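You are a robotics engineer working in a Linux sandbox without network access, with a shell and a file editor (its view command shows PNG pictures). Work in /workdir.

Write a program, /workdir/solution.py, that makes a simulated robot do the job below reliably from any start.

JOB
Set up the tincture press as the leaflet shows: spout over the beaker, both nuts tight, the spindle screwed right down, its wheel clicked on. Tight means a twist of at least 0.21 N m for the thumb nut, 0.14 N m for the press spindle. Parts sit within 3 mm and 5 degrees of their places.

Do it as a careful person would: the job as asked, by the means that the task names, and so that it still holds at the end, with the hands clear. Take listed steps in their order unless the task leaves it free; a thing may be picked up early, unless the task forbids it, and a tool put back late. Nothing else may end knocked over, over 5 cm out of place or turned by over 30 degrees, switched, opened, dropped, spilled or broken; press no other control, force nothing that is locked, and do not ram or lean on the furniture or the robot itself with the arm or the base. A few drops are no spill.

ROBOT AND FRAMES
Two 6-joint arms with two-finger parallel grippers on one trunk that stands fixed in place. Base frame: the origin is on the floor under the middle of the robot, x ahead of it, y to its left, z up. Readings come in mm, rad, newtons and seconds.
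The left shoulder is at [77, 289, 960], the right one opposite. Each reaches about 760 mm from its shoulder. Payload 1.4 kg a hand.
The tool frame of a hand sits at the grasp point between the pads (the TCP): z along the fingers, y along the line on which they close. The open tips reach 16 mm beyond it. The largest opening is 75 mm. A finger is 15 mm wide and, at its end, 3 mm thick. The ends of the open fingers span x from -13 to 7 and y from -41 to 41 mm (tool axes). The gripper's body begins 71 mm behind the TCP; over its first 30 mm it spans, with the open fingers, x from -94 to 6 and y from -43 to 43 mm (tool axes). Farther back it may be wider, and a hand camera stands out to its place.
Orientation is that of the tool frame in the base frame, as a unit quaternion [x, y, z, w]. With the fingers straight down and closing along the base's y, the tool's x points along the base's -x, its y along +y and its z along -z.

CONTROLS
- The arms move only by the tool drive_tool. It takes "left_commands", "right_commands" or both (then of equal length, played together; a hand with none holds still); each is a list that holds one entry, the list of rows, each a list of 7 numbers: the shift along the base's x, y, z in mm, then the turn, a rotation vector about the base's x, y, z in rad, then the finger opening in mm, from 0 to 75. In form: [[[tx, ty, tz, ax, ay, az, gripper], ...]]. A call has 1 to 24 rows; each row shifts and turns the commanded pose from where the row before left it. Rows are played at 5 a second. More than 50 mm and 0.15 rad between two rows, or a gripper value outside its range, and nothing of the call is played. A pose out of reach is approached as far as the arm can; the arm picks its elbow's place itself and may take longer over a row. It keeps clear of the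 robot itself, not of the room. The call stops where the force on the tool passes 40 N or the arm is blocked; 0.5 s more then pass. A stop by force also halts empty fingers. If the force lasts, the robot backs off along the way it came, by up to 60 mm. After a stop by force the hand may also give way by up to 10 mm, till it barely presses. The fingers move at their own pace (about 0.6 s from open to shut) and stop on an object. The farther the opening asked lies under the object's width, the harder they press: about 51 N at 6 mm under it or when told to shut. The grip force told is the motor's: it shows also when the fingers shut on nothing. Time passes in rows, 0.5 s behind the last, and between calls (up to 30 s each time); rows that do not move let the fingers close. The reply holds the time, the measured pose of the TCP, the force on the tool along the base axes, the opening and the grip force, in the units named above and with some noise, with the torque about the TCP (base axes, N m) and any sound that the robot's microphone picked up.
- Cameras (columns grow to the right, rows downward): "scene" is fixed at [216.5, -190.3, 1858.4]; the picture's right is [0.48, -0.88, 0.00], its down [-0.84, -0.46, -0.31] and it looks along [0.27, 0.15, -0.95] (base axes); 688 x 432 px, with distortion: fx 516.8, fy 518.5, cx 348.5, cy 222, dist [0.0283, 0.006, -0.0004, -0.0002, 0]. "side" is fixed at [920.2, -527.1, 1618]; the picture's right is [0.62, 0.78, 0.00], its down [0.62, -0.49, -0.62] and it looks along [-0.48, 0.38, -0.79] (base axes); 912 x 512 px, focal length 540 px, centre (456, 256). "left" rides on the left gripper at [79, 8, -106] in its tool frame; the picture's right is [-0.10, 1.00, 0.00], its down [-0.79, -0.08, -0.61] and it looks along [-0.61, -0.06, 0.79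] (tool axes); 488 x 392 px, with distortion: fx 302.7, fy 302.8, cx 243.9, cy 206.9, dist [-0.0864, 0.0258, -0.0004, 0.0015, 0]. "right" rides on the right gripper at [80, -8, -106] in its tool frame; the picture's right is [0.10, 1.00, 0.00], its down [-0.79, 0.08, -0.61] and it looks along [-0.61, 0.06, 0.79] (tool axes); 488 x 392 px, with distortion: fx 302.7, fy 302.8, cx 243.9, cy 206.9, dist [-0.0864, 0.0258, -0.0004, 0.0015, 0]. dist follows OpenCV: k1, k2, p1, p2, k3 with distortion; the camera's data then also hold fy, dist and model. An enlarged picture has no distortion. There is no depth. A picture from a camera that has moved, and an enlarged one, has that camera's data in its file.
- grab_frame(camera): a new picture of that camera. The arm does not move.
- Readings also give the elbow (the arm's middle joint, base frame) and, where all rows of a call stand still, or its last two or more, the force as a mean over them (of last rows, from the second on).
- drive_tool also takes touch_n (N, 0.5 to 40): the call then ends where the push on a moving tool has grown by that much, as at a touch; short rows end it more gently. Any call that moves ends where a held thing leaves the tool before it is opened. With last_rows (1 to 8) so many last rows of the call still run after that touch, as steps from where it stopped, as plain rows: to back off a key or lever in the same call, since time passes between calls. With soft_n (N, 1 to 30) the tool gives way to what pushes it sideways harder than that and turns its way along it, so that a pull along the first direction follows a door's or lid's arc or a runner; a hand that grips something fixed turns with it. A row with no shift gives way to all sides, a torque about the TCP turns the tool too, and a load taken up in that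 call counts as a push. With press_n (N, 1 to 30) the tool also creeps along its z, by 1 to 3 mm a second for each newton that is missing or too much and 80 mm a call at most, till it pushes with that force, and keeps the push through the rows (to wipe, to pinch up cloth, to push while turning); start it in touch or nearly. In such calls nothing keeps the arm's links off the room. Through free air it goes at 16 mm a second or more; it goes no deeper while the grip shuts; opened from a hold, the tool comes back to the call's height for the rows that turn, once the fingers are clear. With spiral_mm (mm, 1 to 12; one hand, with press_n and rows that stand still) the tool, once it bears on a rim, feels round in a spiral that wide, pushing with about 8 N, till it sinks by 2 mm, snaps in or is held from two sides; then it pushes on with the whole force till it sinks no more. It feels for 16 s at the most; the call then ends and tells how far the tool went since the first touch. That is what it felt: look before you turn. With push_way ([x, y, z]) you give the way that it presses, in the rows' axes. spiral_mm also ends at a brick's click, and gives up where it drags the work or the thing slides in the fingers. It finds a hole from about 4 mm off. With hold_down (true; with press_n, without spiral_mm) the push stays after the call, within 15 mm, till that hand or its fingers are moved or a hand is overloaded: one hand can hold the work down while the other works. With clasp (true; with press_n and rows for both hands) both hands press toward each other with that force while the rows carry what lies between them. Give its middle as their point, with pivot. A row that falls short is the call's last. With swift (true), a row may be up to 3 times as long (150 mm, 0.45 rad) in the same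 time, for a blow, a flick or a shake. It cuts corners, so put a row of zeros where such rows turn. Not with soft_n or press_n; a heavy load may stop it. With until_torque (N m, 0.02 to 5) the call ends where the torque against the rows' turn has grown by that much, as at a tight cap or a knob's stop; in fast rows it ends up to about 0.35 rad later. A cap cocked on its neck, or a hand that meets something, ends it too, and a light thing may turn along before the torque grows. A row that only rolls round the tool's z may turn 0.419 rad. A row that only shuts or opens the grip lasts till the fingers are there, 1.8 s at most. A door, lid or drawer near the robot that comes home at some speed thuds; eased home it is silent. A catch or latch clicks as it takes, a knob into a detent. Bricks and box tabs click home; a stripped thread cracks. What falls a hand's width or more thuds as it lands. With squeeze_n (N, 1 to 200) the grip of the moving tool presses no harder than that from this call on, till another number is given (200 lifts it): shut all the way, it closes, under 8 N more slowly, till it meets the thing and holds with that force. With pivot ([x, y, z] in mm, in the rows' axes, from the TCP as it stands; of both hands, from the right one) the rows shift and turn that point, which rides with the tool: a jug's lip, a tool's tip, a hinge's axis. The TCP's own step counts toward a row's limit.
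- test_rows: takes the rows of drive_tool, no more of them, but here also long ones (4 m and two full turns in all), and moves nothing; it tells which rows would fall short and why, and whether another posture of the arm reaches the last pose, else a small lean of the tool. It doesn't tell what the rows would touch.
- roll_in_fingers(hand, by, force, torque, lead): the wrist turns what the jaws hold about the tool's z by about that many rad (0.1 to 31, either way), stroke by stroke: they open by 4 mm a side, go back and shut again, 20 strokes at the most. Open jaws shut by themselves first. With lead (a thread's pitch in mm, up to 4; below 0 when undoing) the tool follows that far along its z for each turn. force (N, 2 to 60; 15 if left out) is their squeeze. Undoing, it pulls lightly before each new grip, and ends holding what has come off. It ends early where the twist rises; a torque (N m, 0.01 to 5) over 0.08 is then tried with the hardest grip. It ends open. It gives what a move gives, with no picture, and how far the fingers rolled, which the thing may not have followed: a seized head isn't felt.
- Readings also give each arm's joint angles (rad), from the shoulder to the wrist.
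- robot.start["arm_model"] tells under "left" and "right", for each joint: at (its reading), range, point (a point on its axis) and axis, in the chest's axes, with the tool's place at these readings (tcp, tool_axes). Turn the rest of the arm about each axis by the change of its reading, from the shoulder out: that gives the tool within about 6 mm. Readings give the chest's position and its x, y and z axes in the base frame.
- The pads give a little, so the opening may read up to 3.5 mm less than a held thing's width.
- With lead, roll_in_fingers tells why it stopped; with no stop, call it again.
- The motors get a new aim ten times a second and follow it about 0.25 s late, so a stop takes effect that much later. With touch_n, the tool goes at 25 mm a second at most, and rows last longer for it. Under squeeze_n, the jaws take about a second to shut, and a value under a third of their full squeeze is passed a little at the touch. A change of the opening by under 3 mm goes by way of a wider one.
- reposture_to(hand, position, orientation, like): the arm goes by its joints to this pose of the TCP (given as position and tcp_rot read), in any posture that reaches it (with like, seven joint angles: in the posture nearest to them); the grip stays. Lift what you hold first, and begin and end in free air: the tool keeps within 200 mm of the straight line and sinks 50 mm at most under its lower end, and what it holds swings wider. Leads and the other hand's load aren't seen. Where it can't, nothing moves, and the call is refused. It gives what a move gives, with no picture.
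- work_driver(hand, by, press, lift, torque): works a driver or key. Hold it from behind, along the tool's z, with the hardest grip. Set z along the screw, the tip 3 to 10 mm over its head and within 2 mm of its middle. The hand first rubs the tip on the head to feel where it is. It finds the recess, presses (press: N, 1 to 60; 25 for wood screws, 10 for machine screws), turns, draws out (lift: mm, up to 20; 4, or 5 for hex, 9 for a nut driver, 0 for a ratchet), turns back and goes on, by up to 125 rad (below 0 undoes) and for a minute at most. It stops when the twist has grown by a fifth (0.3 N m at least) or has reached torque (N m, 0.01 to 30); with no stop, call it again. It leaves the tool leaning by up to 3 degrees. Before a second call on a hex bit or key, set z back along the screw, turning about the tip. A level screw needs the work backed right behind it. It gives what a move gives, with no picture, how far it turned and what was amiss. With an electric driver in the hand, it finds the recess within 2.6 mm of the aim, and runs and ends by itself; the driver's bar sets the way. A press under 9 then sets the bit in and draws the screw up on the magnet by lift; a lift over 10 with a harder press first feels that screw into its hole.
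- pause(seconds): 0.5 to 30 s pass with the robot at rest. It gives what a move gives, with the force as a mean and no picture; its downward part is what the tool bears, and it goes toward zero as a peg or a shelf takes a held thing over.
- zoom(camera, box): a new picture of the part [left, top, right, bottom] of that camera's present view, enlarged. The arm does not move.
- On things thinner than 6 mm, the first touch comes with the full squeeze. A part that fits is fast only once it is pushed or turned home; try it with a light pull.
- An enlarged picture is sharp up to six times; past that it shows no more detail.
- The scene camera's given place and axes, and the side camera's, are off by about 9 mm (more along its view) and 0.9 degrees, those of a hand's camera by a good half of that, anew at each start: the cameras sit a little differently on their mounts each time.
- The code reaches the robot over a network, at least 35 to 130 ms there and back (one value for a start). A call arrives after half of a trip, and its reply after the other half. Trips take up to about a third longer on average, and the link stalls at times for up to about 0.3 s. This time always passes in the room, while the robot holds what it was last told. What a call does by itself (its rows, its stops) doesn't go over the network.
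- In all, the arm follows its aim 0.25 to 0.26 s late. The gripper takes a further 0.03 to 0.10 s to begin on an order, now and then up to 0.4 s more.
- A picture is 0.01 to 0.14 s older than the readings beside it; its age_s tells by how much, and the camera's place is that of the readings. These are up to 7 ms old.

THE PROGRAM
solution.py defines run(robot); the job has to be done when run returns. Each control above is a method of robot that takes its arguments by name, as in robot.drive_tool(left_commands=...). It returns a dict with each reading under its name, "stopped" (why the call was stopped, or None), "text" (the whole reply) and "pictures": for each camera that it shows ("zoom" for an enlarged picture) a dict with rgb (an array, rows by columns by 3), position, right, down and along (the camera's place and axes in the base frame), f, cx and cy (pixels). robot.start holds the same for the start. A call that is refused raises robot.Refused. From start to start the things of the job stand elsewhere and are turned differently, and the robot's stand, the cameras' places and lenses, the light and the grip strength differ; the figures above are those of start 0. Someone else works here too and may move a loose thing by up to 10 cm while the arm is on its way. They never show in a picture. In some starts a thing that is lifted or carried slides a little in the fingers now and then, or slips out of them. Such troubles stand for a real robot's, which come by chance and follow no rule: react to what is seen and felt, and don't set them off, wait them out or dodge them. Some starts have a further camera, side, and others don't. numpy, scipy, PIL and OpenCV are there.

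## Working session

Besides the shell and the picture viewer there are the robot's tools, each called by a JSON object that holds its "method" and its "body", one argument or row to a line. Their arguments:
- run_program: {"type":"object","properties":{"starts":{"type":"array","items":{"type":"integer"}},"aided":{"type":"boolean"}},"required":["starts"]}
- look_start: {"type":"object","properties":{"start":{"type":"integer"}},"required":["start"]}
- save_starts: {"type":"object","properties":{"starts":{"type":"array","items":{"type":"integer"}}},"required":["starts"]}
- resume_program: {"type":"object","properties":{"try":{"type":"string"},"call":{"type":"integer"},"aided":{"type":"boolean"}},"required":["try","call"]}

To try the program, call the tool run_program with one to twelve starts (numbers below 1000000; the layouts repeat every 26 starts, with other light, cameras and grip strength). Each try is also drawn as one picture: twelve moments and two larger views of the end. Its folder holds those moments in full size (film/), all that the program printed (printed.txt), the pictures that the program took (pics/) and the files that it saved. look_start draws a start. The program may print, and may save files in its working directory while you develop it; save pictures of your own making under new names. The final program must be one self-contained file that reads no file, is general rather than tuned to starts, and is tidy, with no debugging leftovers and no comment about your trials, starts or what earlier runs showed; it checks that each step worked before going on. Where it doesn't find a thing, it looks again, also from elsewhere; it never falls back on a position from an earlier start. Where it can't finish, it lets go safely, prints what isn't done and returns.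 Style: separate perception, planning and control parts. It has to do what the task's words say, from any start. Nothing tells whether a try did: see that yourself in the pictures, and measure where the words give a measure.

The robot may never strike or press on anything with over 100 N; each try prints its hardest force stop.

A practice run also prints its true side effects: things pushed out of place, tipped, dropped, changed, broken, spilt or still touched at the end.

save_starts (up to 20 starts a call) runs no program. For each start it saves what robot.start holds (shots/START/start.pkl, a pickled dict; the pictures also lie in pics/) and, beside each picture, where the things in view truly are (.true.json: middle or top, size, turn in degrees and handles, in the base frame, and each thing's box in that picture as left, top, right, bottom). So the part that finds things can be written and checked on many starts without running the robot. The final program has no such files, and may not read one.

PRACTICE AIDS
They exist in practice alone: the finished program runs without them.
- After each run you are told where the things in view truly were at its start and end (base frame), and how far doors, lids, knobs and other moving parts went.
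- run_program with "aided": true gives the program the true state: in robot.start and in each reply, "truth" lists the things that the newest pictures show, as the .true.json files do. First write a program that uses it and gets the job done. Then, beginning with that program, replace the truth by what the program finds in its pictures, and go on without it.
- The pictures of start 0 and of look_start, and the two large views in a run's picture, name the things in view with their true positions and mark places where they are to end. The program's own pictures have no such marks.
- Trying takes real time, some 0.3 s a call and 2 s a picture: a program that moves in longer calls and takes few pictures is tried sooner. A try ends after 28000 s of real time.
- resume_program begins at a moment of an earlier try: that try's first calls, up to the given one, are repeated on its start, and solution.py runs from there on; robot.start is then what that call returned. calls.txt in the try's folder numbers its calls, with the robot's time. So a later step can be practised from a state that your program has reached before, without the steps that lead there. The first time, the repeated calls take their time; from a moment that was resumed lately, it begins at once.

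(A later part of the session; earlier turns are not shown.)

```bash
cd /workdir; cat src/40_kin.py src/50_plan.py
```

```text
# ======================================================================================
# Planning: the arm's model and its calibration
# ======================================================================================

JOINT_RANGE = np.array([[-2.583, -1.536, 0.035, -1.536, 0.035, -2.059], [3.019, 2.059, 3.054, 1.536, 3.107, 2.059]])
UPPER_ARM, FOREARM_BACK, FOREARM, WRIST, HAND = 264.0, 60.0, 245.0, 74.0, (44.0, 0.0, 166.3)
SHOULDER_HEIGHT = 960.0

# What is calibrated: the joints' offsets, their sag for each N m and their play, the seat of the hand
# and that of the arm (each a turn and a shift), and the lengths of three links.
OFFSET, SAG, PLAY, FLANGE, ROOT, LENGTH = (slice(first, first + 6) for first in range(0, 36, 6))
USUAL_ERROR = np.r_[np.zeros(6), np.array([0, 0.8, 1.5, 6, 5, 0, 2.5, 0, 0, 0, 1, 1]) / 1000, np.zeros(15)]
ERROR_DOUBT = np.r_[0.02, 0.03, 0.03, 0.04, 0.06, 0.06, np.array([0, 1.5, 2, 4, 4, 0, 1, 0, 0, 0, 1, 1]) / 1000,
                    0.004, 0.004, 0, 1.5, 1.5, 2.5, 0.005, 0.012, 0, 5, 3, 2, 1.5, 1.5, 1.5]
FITTED = np.diag(ERROR_DOUBT)[ERROR_DOUBT > 0]


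class ArmModel:
    """Kinematics of one arm with a given error, and the place of the camera on its hand."""

    def __init__(self, side, error, mount=None):
        self.side, self.error, self.mount = side, error, mount
        self.sign = 1 if side == 'right' else -1
        self.root = shift(60, -300 * self.sign, SHOULDER_HEIGHT) @ motion(error[ROOT])
        self.flange = spin('x', -self.sign * np.pi / 2) @ shift(*HAND) @ motion(error[FLANGE])
        self.upper_arm, self.forearm, self.wrist = error[LENGTH] + (UPPER_ARM, FOREARM, WRIST)

    def with_error(self, error):
        return ArmModel(self.side, error, self.mount)

    def links(self, q):
        """Frames at the shoulder, the elbow, the two wrist joints and the tool."""
        q = np.moveaxis(np.asarray(q), -1, 0)
        shoulder = self.root @ spin('z', self.sign * q[0]) @ shift(20) @ spin('y', q[1])
        elbow = shoulder @ shift(z=self.upper_arm) @ spin('y', q[2])
        pitch = elbow @ shift(-FOREARM_BACK, 0, self.forearm) @ spin('y', q[3])
        wrist = pitch @ shift(z=self.wrist) @ spin('x', self.sign * q[4])
        return shoulder, elbow, pitch, wrist, wrist @ spin('y', q[5]) @ self.flange

    def tool(self, q):
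        return self.links(q)[-1]

    def joints(self, tool):
        """Joint angles for tool poses; not a number where the arm is too short."""
        local = inverse(self.root) @ tool @ inverse(self.flange)
        x, y, z = np.moveaxis(local[..., :3, 3], -1, 0)
        azimuth = np.arctan2(y, x)
        local = spin('z', -azimuth) @ local
        roll_axis = local[..., :3, 1] * self.sign
        swing = np.arccos(np.clip(self.sign * roll_axis[..., 1], -1, 1))
        pitch = np.arctan2(roll_axis[..., 0], roll_axis[..., 2]) % (2 * np.pi)
        rest = spin('x', -self.sign * swing) @ spin('y', -pitch) @ local
        roll = np.arctan2(-rest[..., 2, 0], rest[..., 0, 0])
        out, up = np.hypot(x, y) - 20 - self.wrist * np.sin(pitch), z - self.wrist * np.cos(pitch)
        upper, lower = self.upper_arm, np.hypot(FOREARM_BACK, self.forearm)
        cosine = (out ** 2 + up ** 2 - upper ** 2 - lower ** 2) / (2 * upper * lower)
        bend = np.arccos(np.where(abs(cosine) < 1, cosine, np.nan))
        lift = np.arctan2(out, up) - np.arctan2(lower * np.sin(bend), upper + lower * cosine)
        elbow = bend + np.arctan2(FOREARM_BACK, self.forearm)
        return np.stack([self.sign * azimuth, lift, elbow, pitch - lift - elbow, swing, roll], -1)

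    def room(self, q):
        """How far true joint angles are from the ends of their ranges and from the stretched elbow."""
        read = q - self.error[OFFSET]
        room = np.minimum(read - JOINT_RANGE[0], JOINT_RANGE[1] - read)
        room[..., 2] = np.minimum(room[..., 2], (read[..., 2] - 0.45) / 2)
        room[..., 4] = (room[..., 4] - 0.3) / 2
        return np.nan_to_num(room, nan=-1.0).min(-1)

    def load(self, q):
        """Rough torque of the arm's weight on each joint, N m."""
        shoulder, elbow, pitch, wrist, tool = self.links(q)
        masses = ((1.2, (place(shoulder) + place(elbow)) / 2), (0.9, (place(elbow) + place(pitch)) / 2),
                  (0.45, place(wrist)), (0.8, place(tool, (-44, 0, -110))))
        axes = shoulder[..., :3, 1], elbow[..., :3, 1], pitch[..., :3, 1], self.sign * wrist[..., :3, 0]
        torque = np.zeros(np.shape(q))
        for k, (frame, axis) in enumerate(zip((shoulder, elbow, pitch, wrist), axes)):
            moment = sum(mass * (where - place(frame)) for mass, where in masses[k:])
            torque[..., k + 1] = (np.cross(moment, -9.81e-3 * UP) * axis).sum(-1)
        return torque

    def bias(self, load, slack):
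        """True minus read joint angles; slack (-1 to 1) tells which way each joint last took up its play."""
        return self.error[OFFSET] + self.error[SAG] * load - self.error[PLAY] * slack

    def balls(self, q):
        """Centres and radii of balls round the wrist and the forearm."""
        _, elbow, pitch, wrist, _ = (place(frame) for frame in self.links(q))
        centres = [wrist, (wrist + pitch) / 2] + [pitch + (elbow - pitch) * t for t in (0, 0.25, 0.5, 0.75, 1)]
        return np.stack(centres, -2), np.full(7, 48.0)


SIGHT_DOUBT = np.array([0.004, 0.004, 0.004, 1.0, 1.0, 1.0])
SIGHT_POINT = shift(0, 0, 70)


def sighting_errors(model, base, read, load, slack, base_in_camera):
    """How far the base, as a camera saw it, lies from its supposed pose, in units of the usual scatter."""
    seen = model.tool(read + model.bias(load, slack)) @ model.mount @ base_in_camera
    return as_vector(inverse(base @ SIGHT_POINT) @ seen @ SIGHT_POINT) / SIGHT_DOUBT


def on_table(x, y, yaw):
    return shift(x, y, TABLE) @ spin('z', yaw)


def calibrate(models, sightings, stands):
    """Fits the arms' errors and the base's stands to all sightings of the base.

    A sighting is (side, number of the stand, read joints, load, slack, base in camera); stands holds the
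    first guess (x, y, yaw) of each place where the base stood. Returns the new models and stands.
    """
    count = len(FITTED)
    guess, stand_doubt = np.array(stands), np.array([25.0, 25.0, 0.1])
    columns = {side: [np.array(column) for column in zip(*[s[1:] for s in sightings if s[0] == side])]
               for side in models}

    def unpack(x):
        errors = USUAL_ERROR + x[:2 * count].reshape(2, count) @ FITTED
        return ({side: models[side].with_error(error) for side, error in zip(models, errors)},
                guess + x[2 * count:].reshape(-1, 3) * stand_doubt)

    def residuals(x):
        trials, places = unpack(x)
        rows = [x]
        for side, model in trials.items():
            if columns[side]:
                stand, *seen = columns[side]
                off = sighting_errors(model, on_table(*places[stand].T), *seen).ravel()
                rows.append(off / (1 + (off / 2) ** 2) ** 0.25)
        return np.concatenate(rows)

    start = [np.linalg.pinv(FITTED.T) @ (model.error - USUAL_ERROR) for model in models.values()]
    return unpack(least_squares(residuals, np.r_[np.ravel(start), np.zeros(guess.size)], method='lm', ftol=1e-3).x)


# ======================================================================================
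# Planning: clearance, paths, grasps
# ======================================================================================

TRUNK = Thing('trunk', np.eye(4))
FAR = 50.0


def clearance(things, centres, radii, floor_grace=0.0):
    """Least gap (FAR at most) between each set of balls and the things or the table."""
    radii = np.broadcast_to(radii, centres.shape[:-1])
    gaps = centres[..., 2] - radii - TABLE + floor_grace
    for thing in things:
        near = norm(centres - thing.middle, axis=-1) < thing.shape.radius + radii + FAR
        if near.any():
            gap = thing.shape.distance(apply(inverse(thing.pose), centres[near])) - radii[near]
            gaps[near] = np.minimum(gaps[near], gap + floor_grace * (thing.kind == 'board'))
    return np.minimum(gaps.min(-1), FAR)


def arm_clearance(model, q, things, opening, load=None, floor_grace=0.0):
    """Clearance of the hand, the forearm and a load (a thing in tool axes) for an array of joint angles."""
    balls = hand_balls(opening)
    if load is not None:
        points = apply(load.pose, load.shape.creases(8.0)[0])
        balls = np.vstack([balls, np.c_[points, np.ones(len(points))]])
    centres, radii = model.balls(q)
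    centres = np.concatenate([apply(model.tool(q), balls[:, :3]), centres], -2)
    return clearance(things, centres, np.r_[balls[:, 3], radii], floor_grace)


JOINT_SWEEP = np.array([450.0, 450.0, 350.0, 250.0, 200.0, 110.0])


def sweep(a, b):
    """A measure of the way between two postures, roughly in mm."""
    return norm((a - b) * JOINT_SWEEP, axis=-1)


def via_postures(model, start, goal):
    """Postures over, between and behind two others, through which a path may lead."""
    vias = []
    for q in (start, (start + goal) / 2, goal):
        tool = model.tool(q)
        inward = (place(model.root) - place(tool)) * [1, 1, 0]
        for rise, pull in itertools.product((0, 30, 60, 110, 170, 240), (0, 50, 120)):
            vias.append(model.joints(shift(*(rise * UP + pull * inward / norm(inward))) @ tool))
        for rise, back in itertools.product((0, 40), (40, 90)):
            vias.append(model.joints(shift(z=rise) @ tool @ shift(z=-back)))
        for posture in ((-0.2, 1.7, 1.3), (0.1, 1.2, 1.2), (-0.5, 1.6, 1.3), (-0.2, 1.3, 1.0)):
            vias.append(np.r_[q[0], posture, np.pi / 2, q[5]])
    vias = np.array(vias)
    return vias[model.room(vias) > 0.03]


def plan_path(model, start, goal, gap_of, margin):
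    """Joint angles to pass on the way to goal, so that gap_of stays over margin, or failing that over less."""
    ends = np.array([start, goal])
    end_places, end_gaps = place(model.tool(ends)), gap_of(ends)
    nodes = np.vstack([ends, via_postures(model, start, goal)])
    lengths = sweep(nodes[:, None], nodes) + 30

    @cache
    def kept(first, last):
        """The margin that the straight way between two nodes keeps; near the two ends less is asked."""
        a, b = nodes[first], nodes[last]
        q = a + (b - a) * np.linspace(0, 1, 2 + int(sweep(a, b) / 14))[:, None]
        away = norm(place(model.tool(q))[:, None] - end_places, axis=-1)
        gaps = gap_of(q)
        return gaps[gaps < (end_gaps - 2 + 0.2 * np.maximum(away - 15, 0)).min(1)].min(initial=FAR)

    if kept(0, 1) >= margin:
        return [goal]
    node_gaps = gap_of(nodes)
    for least in (margin, margin * 0.6, 8.0, 4.0):
        usable = {1, *np.flatnonzero(node_gaps >= min(least, end_gaps.min() + 3))}
        queue, done = [(0.0, 0.0, 0, ())], set()
        while queue:
            _, length, node, route = heapq.heappop(queue)
            if node in done or (route and kept(route[-1], node) < least):
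                continue
            if node == 1:
                return list(nodes[[*route[1:], 1]])
            done.add(node)
            for other in usable - done:
                total = length + lengths[node, other]
                heapq.heappush(queue, (total + lengths[other, 1] * (other != 1), total, other, (*route, node)))
    raise Setback('there is no free way for the arm')


def plan_base_views(model, base, things, count):
    """Postures from which to look at the base, chosen so that they tell the most about the arm's errors."""
    random = np.random.default_rng(0)
    target = place(base @ SIGHT_POINT)
    away = target - place(model.root)
    yaw, roll, tilt, distance = random.uniform((-1.5, -0.5, -0.2, 230), (1.5, 0.5, 1.1, 380), (3000, 4)).T
    tools = spin('z', np.arctan2(-away[1], -away[0]) + yaw) @ spin('x', roll) @ spin('y', np.pi + tilt)
    tools[:, :3, 3] = target - place(tools @ model.mount @ shift(0, -0.3 * distance, distance))
    q = model.joints(tools)
    q = q[model.room(q) > 0.12][:300]
    q = q[arm_clearance(model, q, things, 75) >= FAR - 5]
    load, slack = model.load(q), random.choice([-1.0, 1.0], q.shape)
    seen = q, load, slack, inverse(model.tool(q + model.bias(load, slack)) @ model.mount) @ base
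    columns = [sighting_errors(model.with_error(model.error + 0.01 * step), base, *seen) for step in FITTED]
    columns += [sighting_errors(model, base @ step, *seen) for step in (shift(x=0.25), shift(y=0.25), spin('z', 0.001))]
    jacobians = np.stack(columns, -1) * 100
    gains = np.swapaxes(jacobians, 1, 2) @ jacobians
    known, chosen = np.eye(len(columns)), []
    for _ in range(min(count, len(q))):
        chosen.append(np.linalg.slogdet(known + gains)[1].argmax())
        known += gains[chosen[-1]]
    return list(q[chosen])


class Grip:
    """A way to hold a part: the tool's poses in the part's frame (alike by symmetry), and the width held."""

    def __init__(self, tools, width, cost):
        self.tools, self.width, self.cost = tools, width, cost


def symmetries(kind):
    count = 24 if SHAPES[kind].symmetric else 2 if kind == 'bar' else 1
    return spin('z', np.arange(count) * 2 * np.pi / count)


def pinch(depth, tilt):
    """The tool over a frame whose y is the closing line, with the pads' middle at depth below it."""
    return shift(z=-depth) @ spin('y', np.pi + tilt) @ shift(0.42 * depth - 2, 0, depth - FINGERTIP)


# For round parts: width, upper end of the zone to be held, and depth of the pads' middle below that.
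ROUND_GRIPS = {'beaker': (44, 42, 8), 'strainer': (47, 23, 4), 'basket': (58, 56, 8), 'pouch': (46, 44, 5),
               'ram': (21.6, 34, 8), 'sleeve': (19.8, 58, 9), 'nut': (29.6, 16, 5.5), 'spindle': (27.4, 56.8, 5.5),
               'wheel': (55, 20, 5)}
TILTS = np.radians([0, 12, 24, 34, 45, -15, -30])


@cache
def grips(kind):
    """All the ways to hold a part that the hand's shape allows."""
    if kind in ROUND_GRIPS:
        width, top, depth = ROUND_GRIPS[kind]
        sites = [(shift(z=top), depth, width, 0.0)]
    elif kind == 'bar':
        sites = [(shift(z=BAR_TOP), 5.5, 30, 0.0)]
    else:
        sites = [(shift(0, -56, 22.2) @ spin('z', turn), 6, 18.6, 0.0) for turn in (np.pi / 2, -np.pi / 2)]
        sites += [(spin('z', np.radians(where)) @ shift(0, 41.25, 23) @ spin('z', turn), 5, 1.5, 2.0)
                  for where in (-105, -90, -75, -15, 0, 15, 75, 90, 105) for turn in (0, np.pi)]
    found = []
    for (site, depth, width, cost), tilt in itertools.product(sites, TILTS):
        tool = site @ pinch(depth, tilt)
        balls = hand_balls(width + 8)
        if (SHAPES[kind].distance(apply(tool, balls[:, :3])) - balls[:, 3]).min() > 1:
            found.append(Grip(symmetries(kind) @ tool, width, cost + 3 * tilt ** 2 + (tilt < 0)))
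    return found


def stance_costs(model, tools, things, opening, backs, strict=True):
    """Cost of bringing the tool to each pose along a straight way (infinite where it can't be done).

    backs holds the shift from each pose to the beginning of its way. A strict plan keeps some room
    in hand for what is measured later.
    """
    backs = np.broadcast_to(backs, tools[:, :3, 3].shape)
    q = model.joints(np.stack([shift(*(backs * part).T) @ tools for part in (0, 0.25, 0.55, 1)], 1))
    room = model.room(q).min(1)
    costs = np.full(len(tools), np.inf)
    ok = room > (0.05 if strict else 0.015)
    if ok.any():
        gap = arm_clearance(model, q[ok], things, opening, floor_grace=4.0).min(1)
        posture = 25 * np.maximum(0.2 - room[ok], 0) + 0.3 * q[ok, 0, 5] ** 2 + (q[ok, 0, 4] - np.pi / 2) ** 2
        costs[ok] = np.where(gap > (1.5 if strict else -1), posture + 30 / np.maximum(gap, 1), np.inf)
    return costs


class Pick:
    """A grasp on a part where it stands: the tool in the part's frame, the way back from it, the opening."""

    def __init__(self, grip, tool, back, opening, cost):
        self.grip, self.tool, self.back, self.opening, self.cost = grip, tool, back, opening, cost


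def best_pick(model, part, grip, things, near=None):
    """The cheapest way to take the part with this grip, if possible turned like the tool pose near; or None."""
    tools, best = part.pose @ grip.tools, None
    detours = 0.0 if near is None else 12 * norm(as_vector(inverse(near) @ tools)[:, :3], axis=1)
    upward, axial = np.tile(UP, (len(tools), 1)), -tools[:, :3, 2]
    for way, way_cost in ((upward, 0.0), (axial, 0.5)):
        backs = way * 45 / np.maximum(way[:, 2:], 0.6)
        for spare, spare_cost in ((18, 0.0), (9, 4.0)):
            opening = min(grip.width + spare, 75.0)
            costs = stance_costs(model, tools, things, opening, backs, near is None) + way_cost + spare_cost + detours
            k = costs.argmin()
            if costs[k] < (best.cost if best else np.inf):
                best = Pick(grip, grip.tools[k], backs[k], opening, costs[k])
            if best and best.cost < way_cost + 6:
                return best
    return best


RELEASE_SPARE = 9.0


def best_put(model, kind, tool_in_part, width, goal, rise, things, strict=True):
    """The cheapest of the part's like poses at goal, reached from rise mm above: (cost, pose)."""
    poses = goal @ symmetries(kind)
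    costs = stance_costs(model, poses @ tool_in_part, things, min(width + RELEASE_SPARE, 75), rise * UP, strict)
    return costs.min(), poses[costs.argmin()]


def best_stroke(model, tool_in_part, width, goal, rise, things):
    """The longest clockwise turn that the hand can give a part at goal: (pose at its beginning, angle)."""
    step = 2 * np.pi / 48
    poses = goal @ spin('z', -step * np.arange(48))
    free = stance_costs(model, poses @ tool_in_part, things, min(width + RELEASE_SPARE, 75), rise * UP) < np.inf
    lengths = [np.argmin(np.r_[np.roll(free, -first), False]) for first in range(48)]
    first, length = int(np.argmax(lengths)), max(lengths) - 1
    spare = max(0, length - 24) // 2
    return poses[(first + spare) % 48], max(0, min(length, 24)) * step


class Step:
    """One part's place on the base, and how it gets there.

    entry: how far above its seat the part meets what it goes into; release: how far above its seat
    it is let go; torque: what makes it tight, if it is screwed.
    """

    def __init__(self, name, kind, seat, entry, release=0.0, torque=0.0):
        self.name, self.kind, self.seat = name, kind, shift(*seat)
        self.entry, self.release, self.torque = entry, release, torque


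STEPS = [Step('beaker in its ring', 'beaker', (0, RING_Y, BEAKER_SEAT), 3.5),
         Step('strainer on the beaker', 'strainer', (0, RING_Y, 41.4), 14.6),
         Step('pan on the pedestal', 'pan', (0, POST_Y, PAN_SEAT), 5),
         Step('basket in the pan', 'basket', (0, POST_Y, 80), 10),
         Step('pouch in the basket', 'pouch', (0, POST_Y, 80), 56, release=29),
         Step('ram on the pouch', 'ram', (0, POST_Y, 124), 12),
         Step('first sleeve on its post', 'sleeve', (POST_X, POST_Y, SHOULDER), POST_TOP - SHOULDER),
         Step('second sleeve on its post', 'sleeve', (-POST_X, POST_Y, SHOULDER), POST_TOP - SHOULDER),
         Step('bar on the posts', 'bar', (0, POST_Y, BAR_SEAT), POST_TOP - BAR_SEAT),
         Step('first nut tight', 'nut', (POST_X, POST_Y, BAR_SEAT + BAR_TOP), 11.4, torque=0.21),
         Step('second nut tight', 'nut', (-POST_X, POST_Y, BAR_SEAT + BAR_TOP), 11.4, torque=0.21),
         Step('spindle screwed down', 'spindle', (0, POST_Y, 158), 24.8, torque=0.14),
         Step('wheel clicked on', 'wheel', (0, POST_Y, 214.8), 10.2)]
HOVER = 12.0


def put_at(model, step, base, tool_in_part, width, things, strict=True):
    """How the hand can do a step with this hold on the part: (cost, pose of the seated part, stroke's angle)."""
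    goal, rise = shift(z=step.release) @ base @ step.seat, step.entry - step.release + HOVER
    if step.torque:
        pose, stroke = best_stroke(model, tool_in_part, width, goal, rise, things)
        return (20 / stroke if stroke > (1.2 if strict else 0.8) else np.inf), pose, stroke
    cost, pose = best_put(model, step.kind, tool_in_part, width, goal, rise, things, strict)
    return cost, shift(z=-step.release) @ pose, 0.0


def finishing_grips(models, step, base, things):
    """(cost, side, grip) for each way in which an arm can do a step."""
    found = []
    for (side, model), grip in itertools.product(models.items(), grips(step.kind)):
        if not step.torque or grip.tools[0, 2, 2] < -0.999:
            cost = put_at(model, step, base, grip.tools[0], grip.width, things)[0]
            if cost < np.inf:
                found.append((cost + grip.cost, side, grip))
    return sorted(found, key=lambda entry: entry[0])


def cheapest_pick(models, part, choices, things):
    """Of the choices (cost, side, grip), the one that is cheapest with its pick: (cost, side, pick) or None."""
    best = None
    for cost, side, grip in choices:
        if best and cost + 0.6 >= best[0]:
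            break
        pick = best_pick(models[side], part, grip, things)
        if pick and (best is None or cost + pick.cost < best[0]):
            best = cost + pick.cost, side, pick
    return best


def free_spots(kind, things):
    """Level places on and between the boards with room for a part, and the gap round each."""
    boards = [thing for thing in things if thing.kind == 'board']
    corners = np.vstack([apply(board.pose, [(x, y, 0) for x in (-125, 125) for y in (-160, 160)]) for board in boards])
    hull = cv2.convexHull(corners[:, :2].astype(np.float32))
    low, high = corners.min(0), corners.max(0)
    spots = np.array([(x, y, TABLE) for x in np.arange(low[0], high[0], 15) for y in np.arange(low[1], high[1], 15)])
    reach = SHAPES[kind].spread
    level = np.array([cv2.pointPolygonTest(hull, (x, y), True) for x, y, _ in spots]) > reach + 15
    for board in boards:
        inside = ([125, 160] - abs(apply(inverse(board.pose), spots)[:, :2])).min(1)
        spots[inside > 0, 2] = BOARD_TOP
        level &= abs(inside) > reach + 10
    spots, gaps = spots[level], np.full(level.sum(), 70.0 + reach)
    for thing, height in itertools.product(things, (10, 40)):
        if thing.kind != 'board':
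            gaps = np.minimum(gaps, thing.shape.distance(apply(inverse(thing.pose), spots + height * UP)))
    return spots[gaps > reach + 16], gaps[gaps > reach + 16] - reach


def plan_regrasp(models, part, finishers, things, spot_cost=None):
    """Where to set the part down so that a finishing grip can take it from there: (cost, side, pick, pose)."""
    picks = [(side, best_pick(model, part, grip, things)) for side, model in models.items() for grip in grips(part.kind)]
    picks = sorted(((pick.cost + pick.grip.cost, side, pick) for side, pick in picks if pick), key=lambda entry: entry[0])
    if not picks or not finishers:
        return None
    spots, gaps = free_spots(part.kind, things)
    costs = 100 / gaps + norm(spots - part.middle, axis=1) / 400 + (spot_cost(spots) if spot_cost else 0)
    for side in (picks[0][1], finishers[0][1]):
        costs += (np.maximum(abs(norm((spots - place(models[side].root))[:, :2], axis=1) - 370) - 60, 0) / 50) ** 2
    yaws = np.arange(1 if part.shape.symmetric else 8) * 2 * np.pi / 8 / len(symmetries(part.kind))
    best = None
    for attempt in range(10):
        if not len(costs) or costs.min() == np.inf or (best and attempt > 1):
            break
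        k = costs.argmin()
        for pose in shift(*spots[k]) @ spin('z', yaws):
            second = cheapest_pick(models, Thing(part.kind, pose), finishers, things)
            for cost, side, pick in picks if second else ():
                cost += second[0] + costs[k]
                if best and cost >= best[0]:
                    break
                cost += best_put(models[side], part.kind, pick.tool, pick.grip.width, pose, 20, things)[0]
                if cost < (best[0] if best else np.inf):
                    best = cost, side, pick, pose
        costs[norm(spots - spots[k], axis=1) < 50] = np.inf
    return best
```

```bash
cd /workdir; cat src/60_arm.py; cat dev/build.py dev/dbg.py dev/hcommon.py dev/h5.py dev/ld.py dev/lg.sh
```

```text
# ======================================================================================
# Control: the arms and the cameras
# ======================================================================================

FRICTION_LAG = np.array([4.5, 13, 8, 6.5, 6.5, 5.5]) / 1000
STICK_SLIP = np.array([2, 2.5, 3.5, 3.5, 2.5, 2]) / 1000
ROWS_A_CALL = 24


class Rig:
    """The robot with its two arms; every reply's readings are passed on to them."""

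    def __init__(self, robot):
        self.robot = robot
        self.arms = {side: Arm(self, side, robot.start) for side in ('left', 'right')}

    def call(self, name, **arguments):
        try:
            reply = getattr(self.robot, name)(**arguments)
        except self.robot.Refused as refusal:
            raise Setback(f'{name} was refused: {refusal}') from None
        D.call(name, arguments, reply) #DBG
        for arm in self.arms.values():
            if f'{arm.side}_position' in reply:
                arm.note(reply)
        return reply

    def zoom(self, camera, pixel, magnification):
        """An enlarged picture round a pixel of the camera's whole view."""
        size = np.array(self.robot.start['pictures'][camera]['rgb'].shape[1::-1])
        half = size / 2 / np.clip(magnification, 1, 6)
        middle = np.clip(pixel, half, size - half)
        box = [int(round(v)) for v in (*(middle - half), *(middle + half))]
        return self.call('zoom', camera=camera, box=box)['pictures']['zoom']


class Arm:
    """Moves one arm to true poses, making up for its calibrated errors and for the friction in its joints."""

    def __init__(self, rig, side, start):
        self.rig, self.side = rig, side
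        self.nominal = ArmModel(side, 0 * USUAL_ERROR)
        self.model = ArmModel(side, USUAL_ERROR)
        self.read, self.slack = None, np.zeros(6)
        self.note(start)
        self.aim = self.read.copy()
        self.opening = 75.0
        self.model.mount = inverse(self.nominal.tool(self.read)) @ given_camera_pose(start['pictures'][side])

    def note(self, reply):
        read = np.array(reply[f'{self.side}_joint angles'], float)[[0, 1, 3, 4, 5, 6]]
        places = place(self.nominal.tool(read + np.vstack([np.zeros(6), np.eye(6) * 1e-4])))
        slope = (places[1:] - places[0]).T / 1e-4
        read += slope.T @ np.linalg.solve(slope @ slope.T + 300 ** 2 * np.eye(3) / 4,
                                          reply[f'{self.side}_position'] - places[0])
        if self.read is not None:
            self.slack = np.clip(self.slack + (read - self.read) / np.maximum(self.model.error[PLAY], 1e-3), -1, 1)
        self.read = read
        self.torques = self.model.load(read + self.model.error[OFFSET])
        self.width = reply[f'{self.side}_gripper_width']
        self.force = np.array(reply[f'{self.side}_contact_force'])
        self.moment = np.array(reply[f'{self.side}_moment'])

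    @property
    def q(self):
        return self.read + self.model.bias(self.torques, self.slack)

    @property
    def tool(self):
        return self.model.tool(self.q)

    def steps(self, waypoints, pace):
        """True joint angles for each row: pace mm a row at most, easing in and out."""
        corners = np.vstack([self.q, waypoints])
        marks = np.r_[0, np.cumsum(sweep(corners[1:], corners[:-1]))]
        rows = []
        for a, b, start, stop in zip(corners, corners[1:], marks, marks[1:]):
            fine = self.model.tool(a + (b - a) * np.linspace(0, 1, 5)[:, None])
            change = as_vector(inverse(fine[:-1]) @ fine[1:])
            size = 4 * max(norm(change[:, 3:], axis=1).max(), 325 * norm(change[:, :3], axis=1).max(), 1e-3)
            done = 0.0
            while done < 1:
                here = start + done * (stop - start)
                left = marks[-1] - here
                done = min(1.0, done + min(pace, 12 + here, 4 + 0.55 * left) / size)
                rows.append(a + (b - a) * done)
        return np.array(rows)

    def follow(self, waypoints, pace=40.0):
        self.run(self.steps(waypoints, pace))

    def run(self, postures, **options):
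        """Goes through true joint angles, a row for each, leading each moving joint by what friction holds it back."""
        way, mark, aims = np.zeros(6), self.q, []
        for q in postures:
            moving = abs(q - mark) > 0.002
            way, mark = np.where(moving, np.sign(q - mark), way), np.where(moving, q, mark)
            read = q - self.model.bias(self.model.load(q), np.where(way != 0, way, self.slack))
            aims.append(np.where(way != 0, read + FRICTION_LAG * way, self.read))
        return self.command(aims, **options)

    def command(self, aims, **options):
        """Sends the motors' aims. Returns False if a torque that was asked for ended the motion early."""
        if not np.isfinite(aims).all():
            raise Setback(f'the {self.side} arm does not reach')
        tools = self.nominal.tool(np.array([self.aim, *aims]))
        turns = Rotation.from_matrix(tools[1:, :3, :3] @ np.swapaxes(tools[:-1, :3, :3], 1, 2)).as_rotvec()
        rows = np.c_[np.diff(tools[:, :3, 3], axis=0), turns, np.full(len(turns), self.opening)]
        sizes = np.maximum(norm(rows[:, :3], axis=1) / 49.9, norm(turns, axis=1) / 0.1499)
        parts = np.ceil(sizes / (3 if options.get('swift') else 1) + 1e-9).astype(int)
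        rows[:, :6] /= parts[:, None]
        rows = np.repeat(rows, parts, axis=0)
        for part in np.array_split(rows, np.ceil(len(rows) / ROWS_A_CALL)):
            reply = self.drive(part.tolist(), **options)
            trouble = reply['stopped'] or ('a pose was out of reach' if 'out of reach' in reply['text'] else None)
            if trouble:
                self.aim = self.read.copy()
                if 'until_torque' in options and 'torque' in trouble:
                    return False
                raise Setback(f'the {self.side} arm was stopped: {trouble}')
        self.aim = np.array(aims[-1])
        D.track(self) #DBG
        return True

    def drive(self, rows, **options):
        return self.rig.call('drive_tool', **{f'{self.side}_commands': [rows]}, **options)

    def line(self, goal):
        """Joint angles along the straight way to a tool pose."""
        change = as_vector(inverse(self.tool) @ goal)
        q = self.model.joints(between(self.tool, goal, 1 + int(max(norm(change[3:]) / 12, norm(change[:3]) / 0.1))))
        if self.model.room(q).min() < 0:
            raise Setback(f'the {self.side} arm does not reach')
        return q

    def move(self, goal, pace=15.0):
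        self.follow(self.line(goal), pace)

    def wiggle(self, goal, middle, radius, twist):
        """Circles sideways round a pose and twists about the vertical through middle, to help a part in."""
        beat = np.arange(1, ROWS_A_CALL + 1)
        size, angle = abs(np.sin(np.pi * beat / ROWS_A_CALL)) ** 0.7, beat * 2 * np.pi / 7
        twists = shift(*middle) @ spin('z', twist * size * np.sin(beat * 2 * np.pi / 5)) @ shift(*-middle)
        self.run(self.model.joints(shift(radius * size * np.cos(angle), radius * size * np.sin(angle)) @ twists @ goal))

    def press(self, force):
        """Pushes straight down with a force; returns the reply's text."""
        reply = self.drive([[0.0] * 6 + [self.opening]] * 16, press_n=force, push_way=[0, 0, -1])
        self.aim = self.read.copy()
        return reply['text']

    def error(self, goal, point, q=None):
        """Turn and shift (base axes) from the tool to a pose, taken at a point that rides with the tool."""
        tool = self.model.tool(self.q if q is None else q)
        turn = Rotation.from_matrix(goal[:3, :3] @ np.swapaxes(tool[..., :3, :3], -1, -2)).as_rotvec()
        return np.concatenate([turn, place(goal, point) - place(tool, point)], -1)

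    def fine_step(self, goal, point, weights):
        """Joint steps toward a pose. A joint that moves at all stops a little at random, so few are moved."""
        error = self.error(goal, point) * weights
        slope = (error - self.error(goal, point, self.q + 1e-4 * np.eye(6)) * weights).T / 1e-4
        scatter = (slope ** 2).sum(0)
        best = np.inf, None
        for chosen in map(np.array, itertools.product((False, True), repeat=6)):
            step = np.zeros(6)
            columns = slope[:, chosen]
            step[chosen] = np.linalg.solve(columns.T @ columns + np.diag(0.004 * scatter[chosen]), columns.T @ error)
            cost = ((error - slope @ step) ** 2).sum() + (scatter * chosen * STICK_SLIP ** 2).sum()
            best = min(best, (cost, tuple(step)))
        return np.array(best[1])

    def settle(self, goal, point, weights, within, tries=6):
        """Nudges the tool till its weighted error is small; a joint that sticks is pushed harder."""
        extra = np.zeros(6)
        for _ in range(tries):
            D.p('   settle', self.error(goal, point) * [1e3, 1e3, 1e3, 1, 1, 1], norm(self.error(goal, point) * weights)) #DBG
            step = self.fine_step(goal, point, weights)
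            if norm(self.error(goal, point) * weights) < within or not step.any():
                break
            way, before = np.sign(step), self.read
            extra *= extra * way >= 0
            step += self.model.error[PLAY] * (way - self.slack) * abs(way)
            aim = before + step + FRICTION_LAG * way * np.minimum(0.7 + abs(step) / 0.02, 1) + extra * abs(way)
            self.command(np.linspace(self.aim, aim, 3)[1:])
            extra += 0.0035 * way * ((self.read - before) * way < 0.3 * abs(step))
        return norm(self.error(goal, point) * weights)

    def shoulder_step(self, q, point, drop):
        """The step of the shoulder joint alone that lowers a point of the tool by drop."""
        step = np.array([0, 1.0, 0, 0, 0, 0])
        slope = (place(self.model.tool(q), point) - place(self.model.tool(q + 1e-3 * step), point))[2] / 1e-3
        return step * drop / slope

    def sink(self, point, drop):
        """Lowers the tool by the shoulder alone: with the other joints at rest, it strays least."""
        step = self.shoulder_step(self.q, point, drop)
        first = self.read + FRICTION_LAG * np.sign(step) / 2
        self.command(np.linspace(first, self.read + step + FRICTION_LAG * np.sign(step), 5))

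    def relax(self):
        """Takes the push off whatever the hand touches."""
        self.command([self.read])

    def set_fingers(self, opening, **options):
        self.opening = float(np.clip(opening, 0, 75))
        self.drive([[0.0] * 6 + [self.opening]], **options)

    def picture(self, point, radius):
        """A picture of the hand's camera that holds a ball round the point."""
        lens = self.rig.robot.start['pictures'][self.side]
        mount = self.model.mount
        whole = Picture(lens['rgb'], lens['f'], (lens['cx'], lens['cy']), self.tool @ mount)
        data = self.rig.zoom(self.side, whole.pixels(point), whole.size[1] / 2 / (radius * whole.scale(point)))
        return Picture(data['rgb'], data['f'], (data['cx'], data['cy']), self.tool @ mount, mount, self.width)


import sys,glob,re
final='--final' in sys.argv
src=''.join(open(f).read() for f in sorted(glob.glob('/workdir/src/*.py')))
if final:
    src=''.join(l for l in src.splitlines(True) if '#DBG' not in l).rstrip('\n')+'\n'
else:
    src+='\n'+open('/workdir/dev/dbg.py').read()
    for a in sys.argv[1:]: src+='\n'+(open(a).read() if a.endswith('.py') else a+'\n')
open('/workdir/solution.py','w').write(src); compile(src,'solution.py','exec'); print(len(src.splitlines()),'lines')
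import pickle, time, sys, os
class Dbg:
    def __init__(s): s.n=0; s.k=0; s.t0=time.time(); s.rec=[]; s.tr=[]; s.f=open('log.txt','w'); s.t=0; s.tc={}
    def call(s,name,args,reply):
        s.n+=1; s.args=args; s.t=reply.get('t',s.t); s.last=reply; s.tc[name]=s.tc.get(name,0)+1
        if 'truth' in reply and reply['truth']: s.truth=reply['truth']
        if reply.get('stopped'): s.p('STOP',name,reply['stopped'])
    def p(s,*a):
        a=[np.round(x,1) if isinstance(x,np.ndarray) else ('%.2f'%x if isinstance(x,float) else x) for x in a]
        print('[%d t%.0f r%.0f]'%(s.n,s.t,time.time()-s.t0),*a,file=s.f,flush=True)
    def track(s,arm): s.tr.append((s.n,arm.side,arm.aim.copy(),arm.read.copy(),arm.force,arm.moment))
    def pic(s,tag,picture,things,hiders=(),**extra):
        s.k+=1
        d=dict(tag=tag,n=s.n,jpg=cv2.imencode('.png',picture.rgb)[1],focal=picture.focal,centre=picture.centre+.5,pose=picture.pose,mount=picture.mount,opening=picture.opening,
               things=[(t.kind,t.pose.copy()) for t in things],hiders=[(t.kind,t.pose.copy()) for t in hiders],truth=getattr(s,'truth',None),**extra)
        with open('pics.pkl','ab') as f: pickle.dump(d,f)
        return '#%d'%(s.k-1)
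    def save(s,job,tag):
        st=job.state(); pickle.dump(st,open('ck_%d.pkl'%s.n,'wb')); s.p('CHECKPOINT',tag,s.n); pickle.dump(s.tr,open('track.pkl','wb'))
np.set_printoptions(suppress=True,linewidth=200)
D=Dbg() if 'NODBG' not in globals() else None
import json,glob,traceback
KIND={'press base':'base','porcelain beaker':'beaker','little strainer':'strainer','drip pan':'pan','punched basket':'basket','herb pouch':'pouch','wooden ram':'ram','spacer sleeve':'sleeve','cross bar':'bar','thumb nut':'nut','press spindle':'spindle','hand wheel':'wheel','tincture press leaflet':'leaflet','basket parts board':'board','screw parts board':'board'}
def from_truth(ts):
    out=[]
    for t in ts:
        k=KIND.get(t['name'])
        if not k: continue
        p=shift(*t['centre'][:2],740 if k in('board','base','leaflet') else t['foot_top_z'][0])@spin('z',np.radians(t['yaw']))
        if k=='pan': p=p@shift(y=12.3)
        if k=='bar': pass
        out.append(Thing(k,p))
    return out
def layout_truth(s):
    T={}
    for f in glob.glob(f'/workdir/shots/{s%26}/pics/*.true.json'):
        for t in json.load(open(f))['things']: T[(t['name'],tuple(t['centre']))]=t
    return list(T.values())
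def start_no(): return int(os.getcwd().split('start')[-1].split('_')[0].split('/')[0])
def restore(job,path):
    st=pickle.load(open(path,'rb')); job.things=[Thing(k,p) for k,p in st['things']]; job.press=[job.things[i] for i in st['press']]; job.base=job.press[0]
    job.sightings,job.stands=st['sightings'],st['stands']
    for s,a in job.arms.items(): e,m,a.slack,a.aim,a.opening=st["arms"][s]; a.model=ArmModel(s,e,m)
    job.load=st['load'] and Thing(*st['load']); job.grip=st['grip'] and Grip(*st['grip']); D.n=int(path.split('ck_')[-1][:-4])
    for k,v in st.get('extra',{}).items(): setattr(job,k,v)
def side_look(job,point,tag,things=()):
    cam='side' if 'side' in job.rig.robot.start['pictures'] else 'scene'; lens=job.rig.robot.start['pictures'][cam]; w=Picture(lens['rgb'],lens['f'],(lens['cx'],lens['cy']),given_camera_pose(lens))
    d=job.rig.zoom(cam,w.pixels(point),6); return D.pic(tag,Picture(d['rgb'],d['f'],(d['cx'],d['cy']),w.pose),things)
def true_of(job,kind,near):
    c=[t for t in D.truth if KIND.get(t['name'])==kind]
    if c: t=min(c,key=lambda t:norm(np.array(t['centre'])-near)); return t['centre'],t['foot_top_z'],'yaw',t['yaw'],'tilt',t['tilt']

def resumed(robot,run,n):
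    st=pickle.load(open(f'/workdir/runs/{run}/start.pkl','rb')); robot.start=dict(robot.start); robot.start['pictures']=st
    job=Job(robot); restore(job,f'/workdir/runs/{run}/ck_{n}.pkl'); return job
def keep_start(robot): pickle.dump(robot.start['pictures'],open('start.pkl','wb'))
def brief(r): return ' | '.join(l for l in r['text'].splitlines() if not l.startswith(('left_','right_','chest','t:','truth','left joints allow','right joints allow')))[:500]
def creep(job,arm,seat,step):
    D.p(brief(D.last)); D.save(job,'stopped'); t0=arm.tool; n=(24 if start_no()>50 else 8) if step.name.startswith('second') else 8
    for k in range(1,n+1):
        arm.run(arm.model.joints(np.array([turned_about(place(seat),-UP*.02*k)@t0]*2)))
        D.p('creep',k*20,'turned %.0f'%(-as_vector(arm.tool@inverse(t0))[2]*1e3),'lag6 %.0f'%((arm.aim-arm.read)[5]*1e3),'Mz %.2f'%arm.moment[2],arm.force,[l for l in D.last['text'].splitlines() if 'sound' in l or 'heard' in l])
        if n==8 and abs(arm.moment[2])>.4: break
    side_look(job,place(seat),'tight'); D.p('TRUE',true_of(job,step.kind,place(seat)))
def wheel(job,arm,step,pose):
    sp=job.press[-1]; pose=shift(z=place(sp.pose)[2]+56.8-place(pose)[2])@pose; D.save(job,'wheel')
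    seat=job.sight_seat(arm,pose); side_look(job,place(seat),'wheel'); job.enter(arm,step,seat,0); side_look(job,place(seat),'wheel'); D.p('TRUE',true_of(job,'wheel',place(seat)))
    job.lower(arm,seat,0,1); side_look(job,place(seat),'wheel'); D.p('TRUE',true_of(job,'wheel',place(seat)))
    for f in (6,12,20,28):
        arm.press(f); D.p('press',f,job.offset(arm,seat)*MM,arm.force,brief(D.last)); side_look(job,place(seat),'wheel'); D.p('TRUE',true_of(job,'wheel',place(seat)),true_of(job,'spindle',place(seat)))
    arm.move(shift(z=14)@arm.tool); D.p('pull',job.offset(arm,seat)*MM,arm.force,brief(D.last)); job.let_go(arm,pose); side_look(job,place(seat),'wheel'); raise Setback('end')
D.creep,D.wheel=creep,wheel
def run(robot):
  try:
    keep_start(robot); job=Job(robot); job.things=from_truth(layout_truth(start_no())); job.base=[t for t in job.things if t.kind=='base'][0]; job.press=[job.base]
    job.things.append(Thing('leaflet',on_table(721,-8,np.radians(-87))))
    job.stands.append((*place(job.base.pose)[:2], heading(job.base.pose))); b0=job.base.pose.copy()
    for s in ('right','left'): job.calibrate_arm(s)
    for t in job.things[:]:
        if t is not job.base: t.pose=job.base.pose@inverse(b0)@t.pose
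    for step in STEPS:
        job.do(step); part=job.press[-1]; side_look(job,part.middle,'set '+step.kind); D.p('TRUE',true_of(job,step.kind,part.middle),'want',part.middle); D.save(job,step.kind)
  except Exception: D.p(traceback.format_exc())
  print(D.n,D.t,time.time()-D.t0,D.tc)
import glob,pickle,sys,os,time,json
sys.path.insert(0,'/workdir/dev')
NODBG=1
exec(''.join(open(f).read() for f in sorted(glob.glob('/workdir/src/*.py'))))
from mont import mont
np.set_printoptions(suppress=True,linewidth=200,precision=2)
class _N:
    def __getattr__(s,k): return lambda *a,**k:None
D=_N()
def rundir(r):
    return r if os.path.isdir(str(r)) else sorted(glob.glob('/workdir/runs/%s*'%r))[-1]
def pics(r):
    out=[]
    with open(rundir(r)+'/pics.pkl','rb') as f:
        while True:
            try: d=pickle.load(f)
            except EOFError: return out
            out.append(d)
def P(d): return Picture(cv2.imdecode(d['jpg'],1),d['focal'],d['centre'],d['pose'],d['mount'],d['opening'])
def TH(l): return [Thing(k,p) for k,p in l]
def overlay(pic,things,hiders=(),k=2,col=(0,255,255),im=None):
    if im is None: im=cv2.resize(pic.rgb,None,fx=k,fy=k,interpolation=cv2.INTER_CUBIC)
    if things:
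        u=np.round((pic.pixels(visible_edges(pic,things,hiders,spacing=4)[0])+.5)*k-.5).astype(int)
        for x,y in u: im[max(y-1,0):y+1,max(x-1,0):x+1]=col
    return im
def show(r,idx,cols=3,w=488,raw=False):
    L=pics(r); idx=[i for i in idx if i<len(L)]
    mont([overlay(P(L[i]),[] if raw else TH(L[i]['things']),TH(L[i]['hiders'])) for i in idx],cols,w,labels=['%d %s'%(i,L[i]['tag']) for i in idx])
def ck(r,n):
    st=pickle.load(open(rundir(r)+'/ck_%d.pkl'%n,'rb')); things=TH(st['things']); models={s:ArmModel(s,a[0],a[1]) for s,a in st['arms'].items()}
    return st,things,[things[i] for i in st['press']],models
if __name__=='__main__':
    a=sys.argv; show(a[1],eval(a[2]),int(a[3]) if len(a)>3 else 3,int(a[4]) if len(a)>4 else 488,len(a)>5)
#!/bin/bash
# compact log: settle lines folded
f=$(ls -d /workdir/runs/$1* | tail -1)/log.txt
awk '{ if ($0 ~ /settle/) { s = s " " $NF } else { if (s!="") print "      settle" s; s=""; print } } END { if (s!="") print "      settle" s }' $f | sed -E 's/ +/ /g; s/\[ /[/g; s/ r[0-9]+\]/]/' | cut -c1-${2:-230}
```

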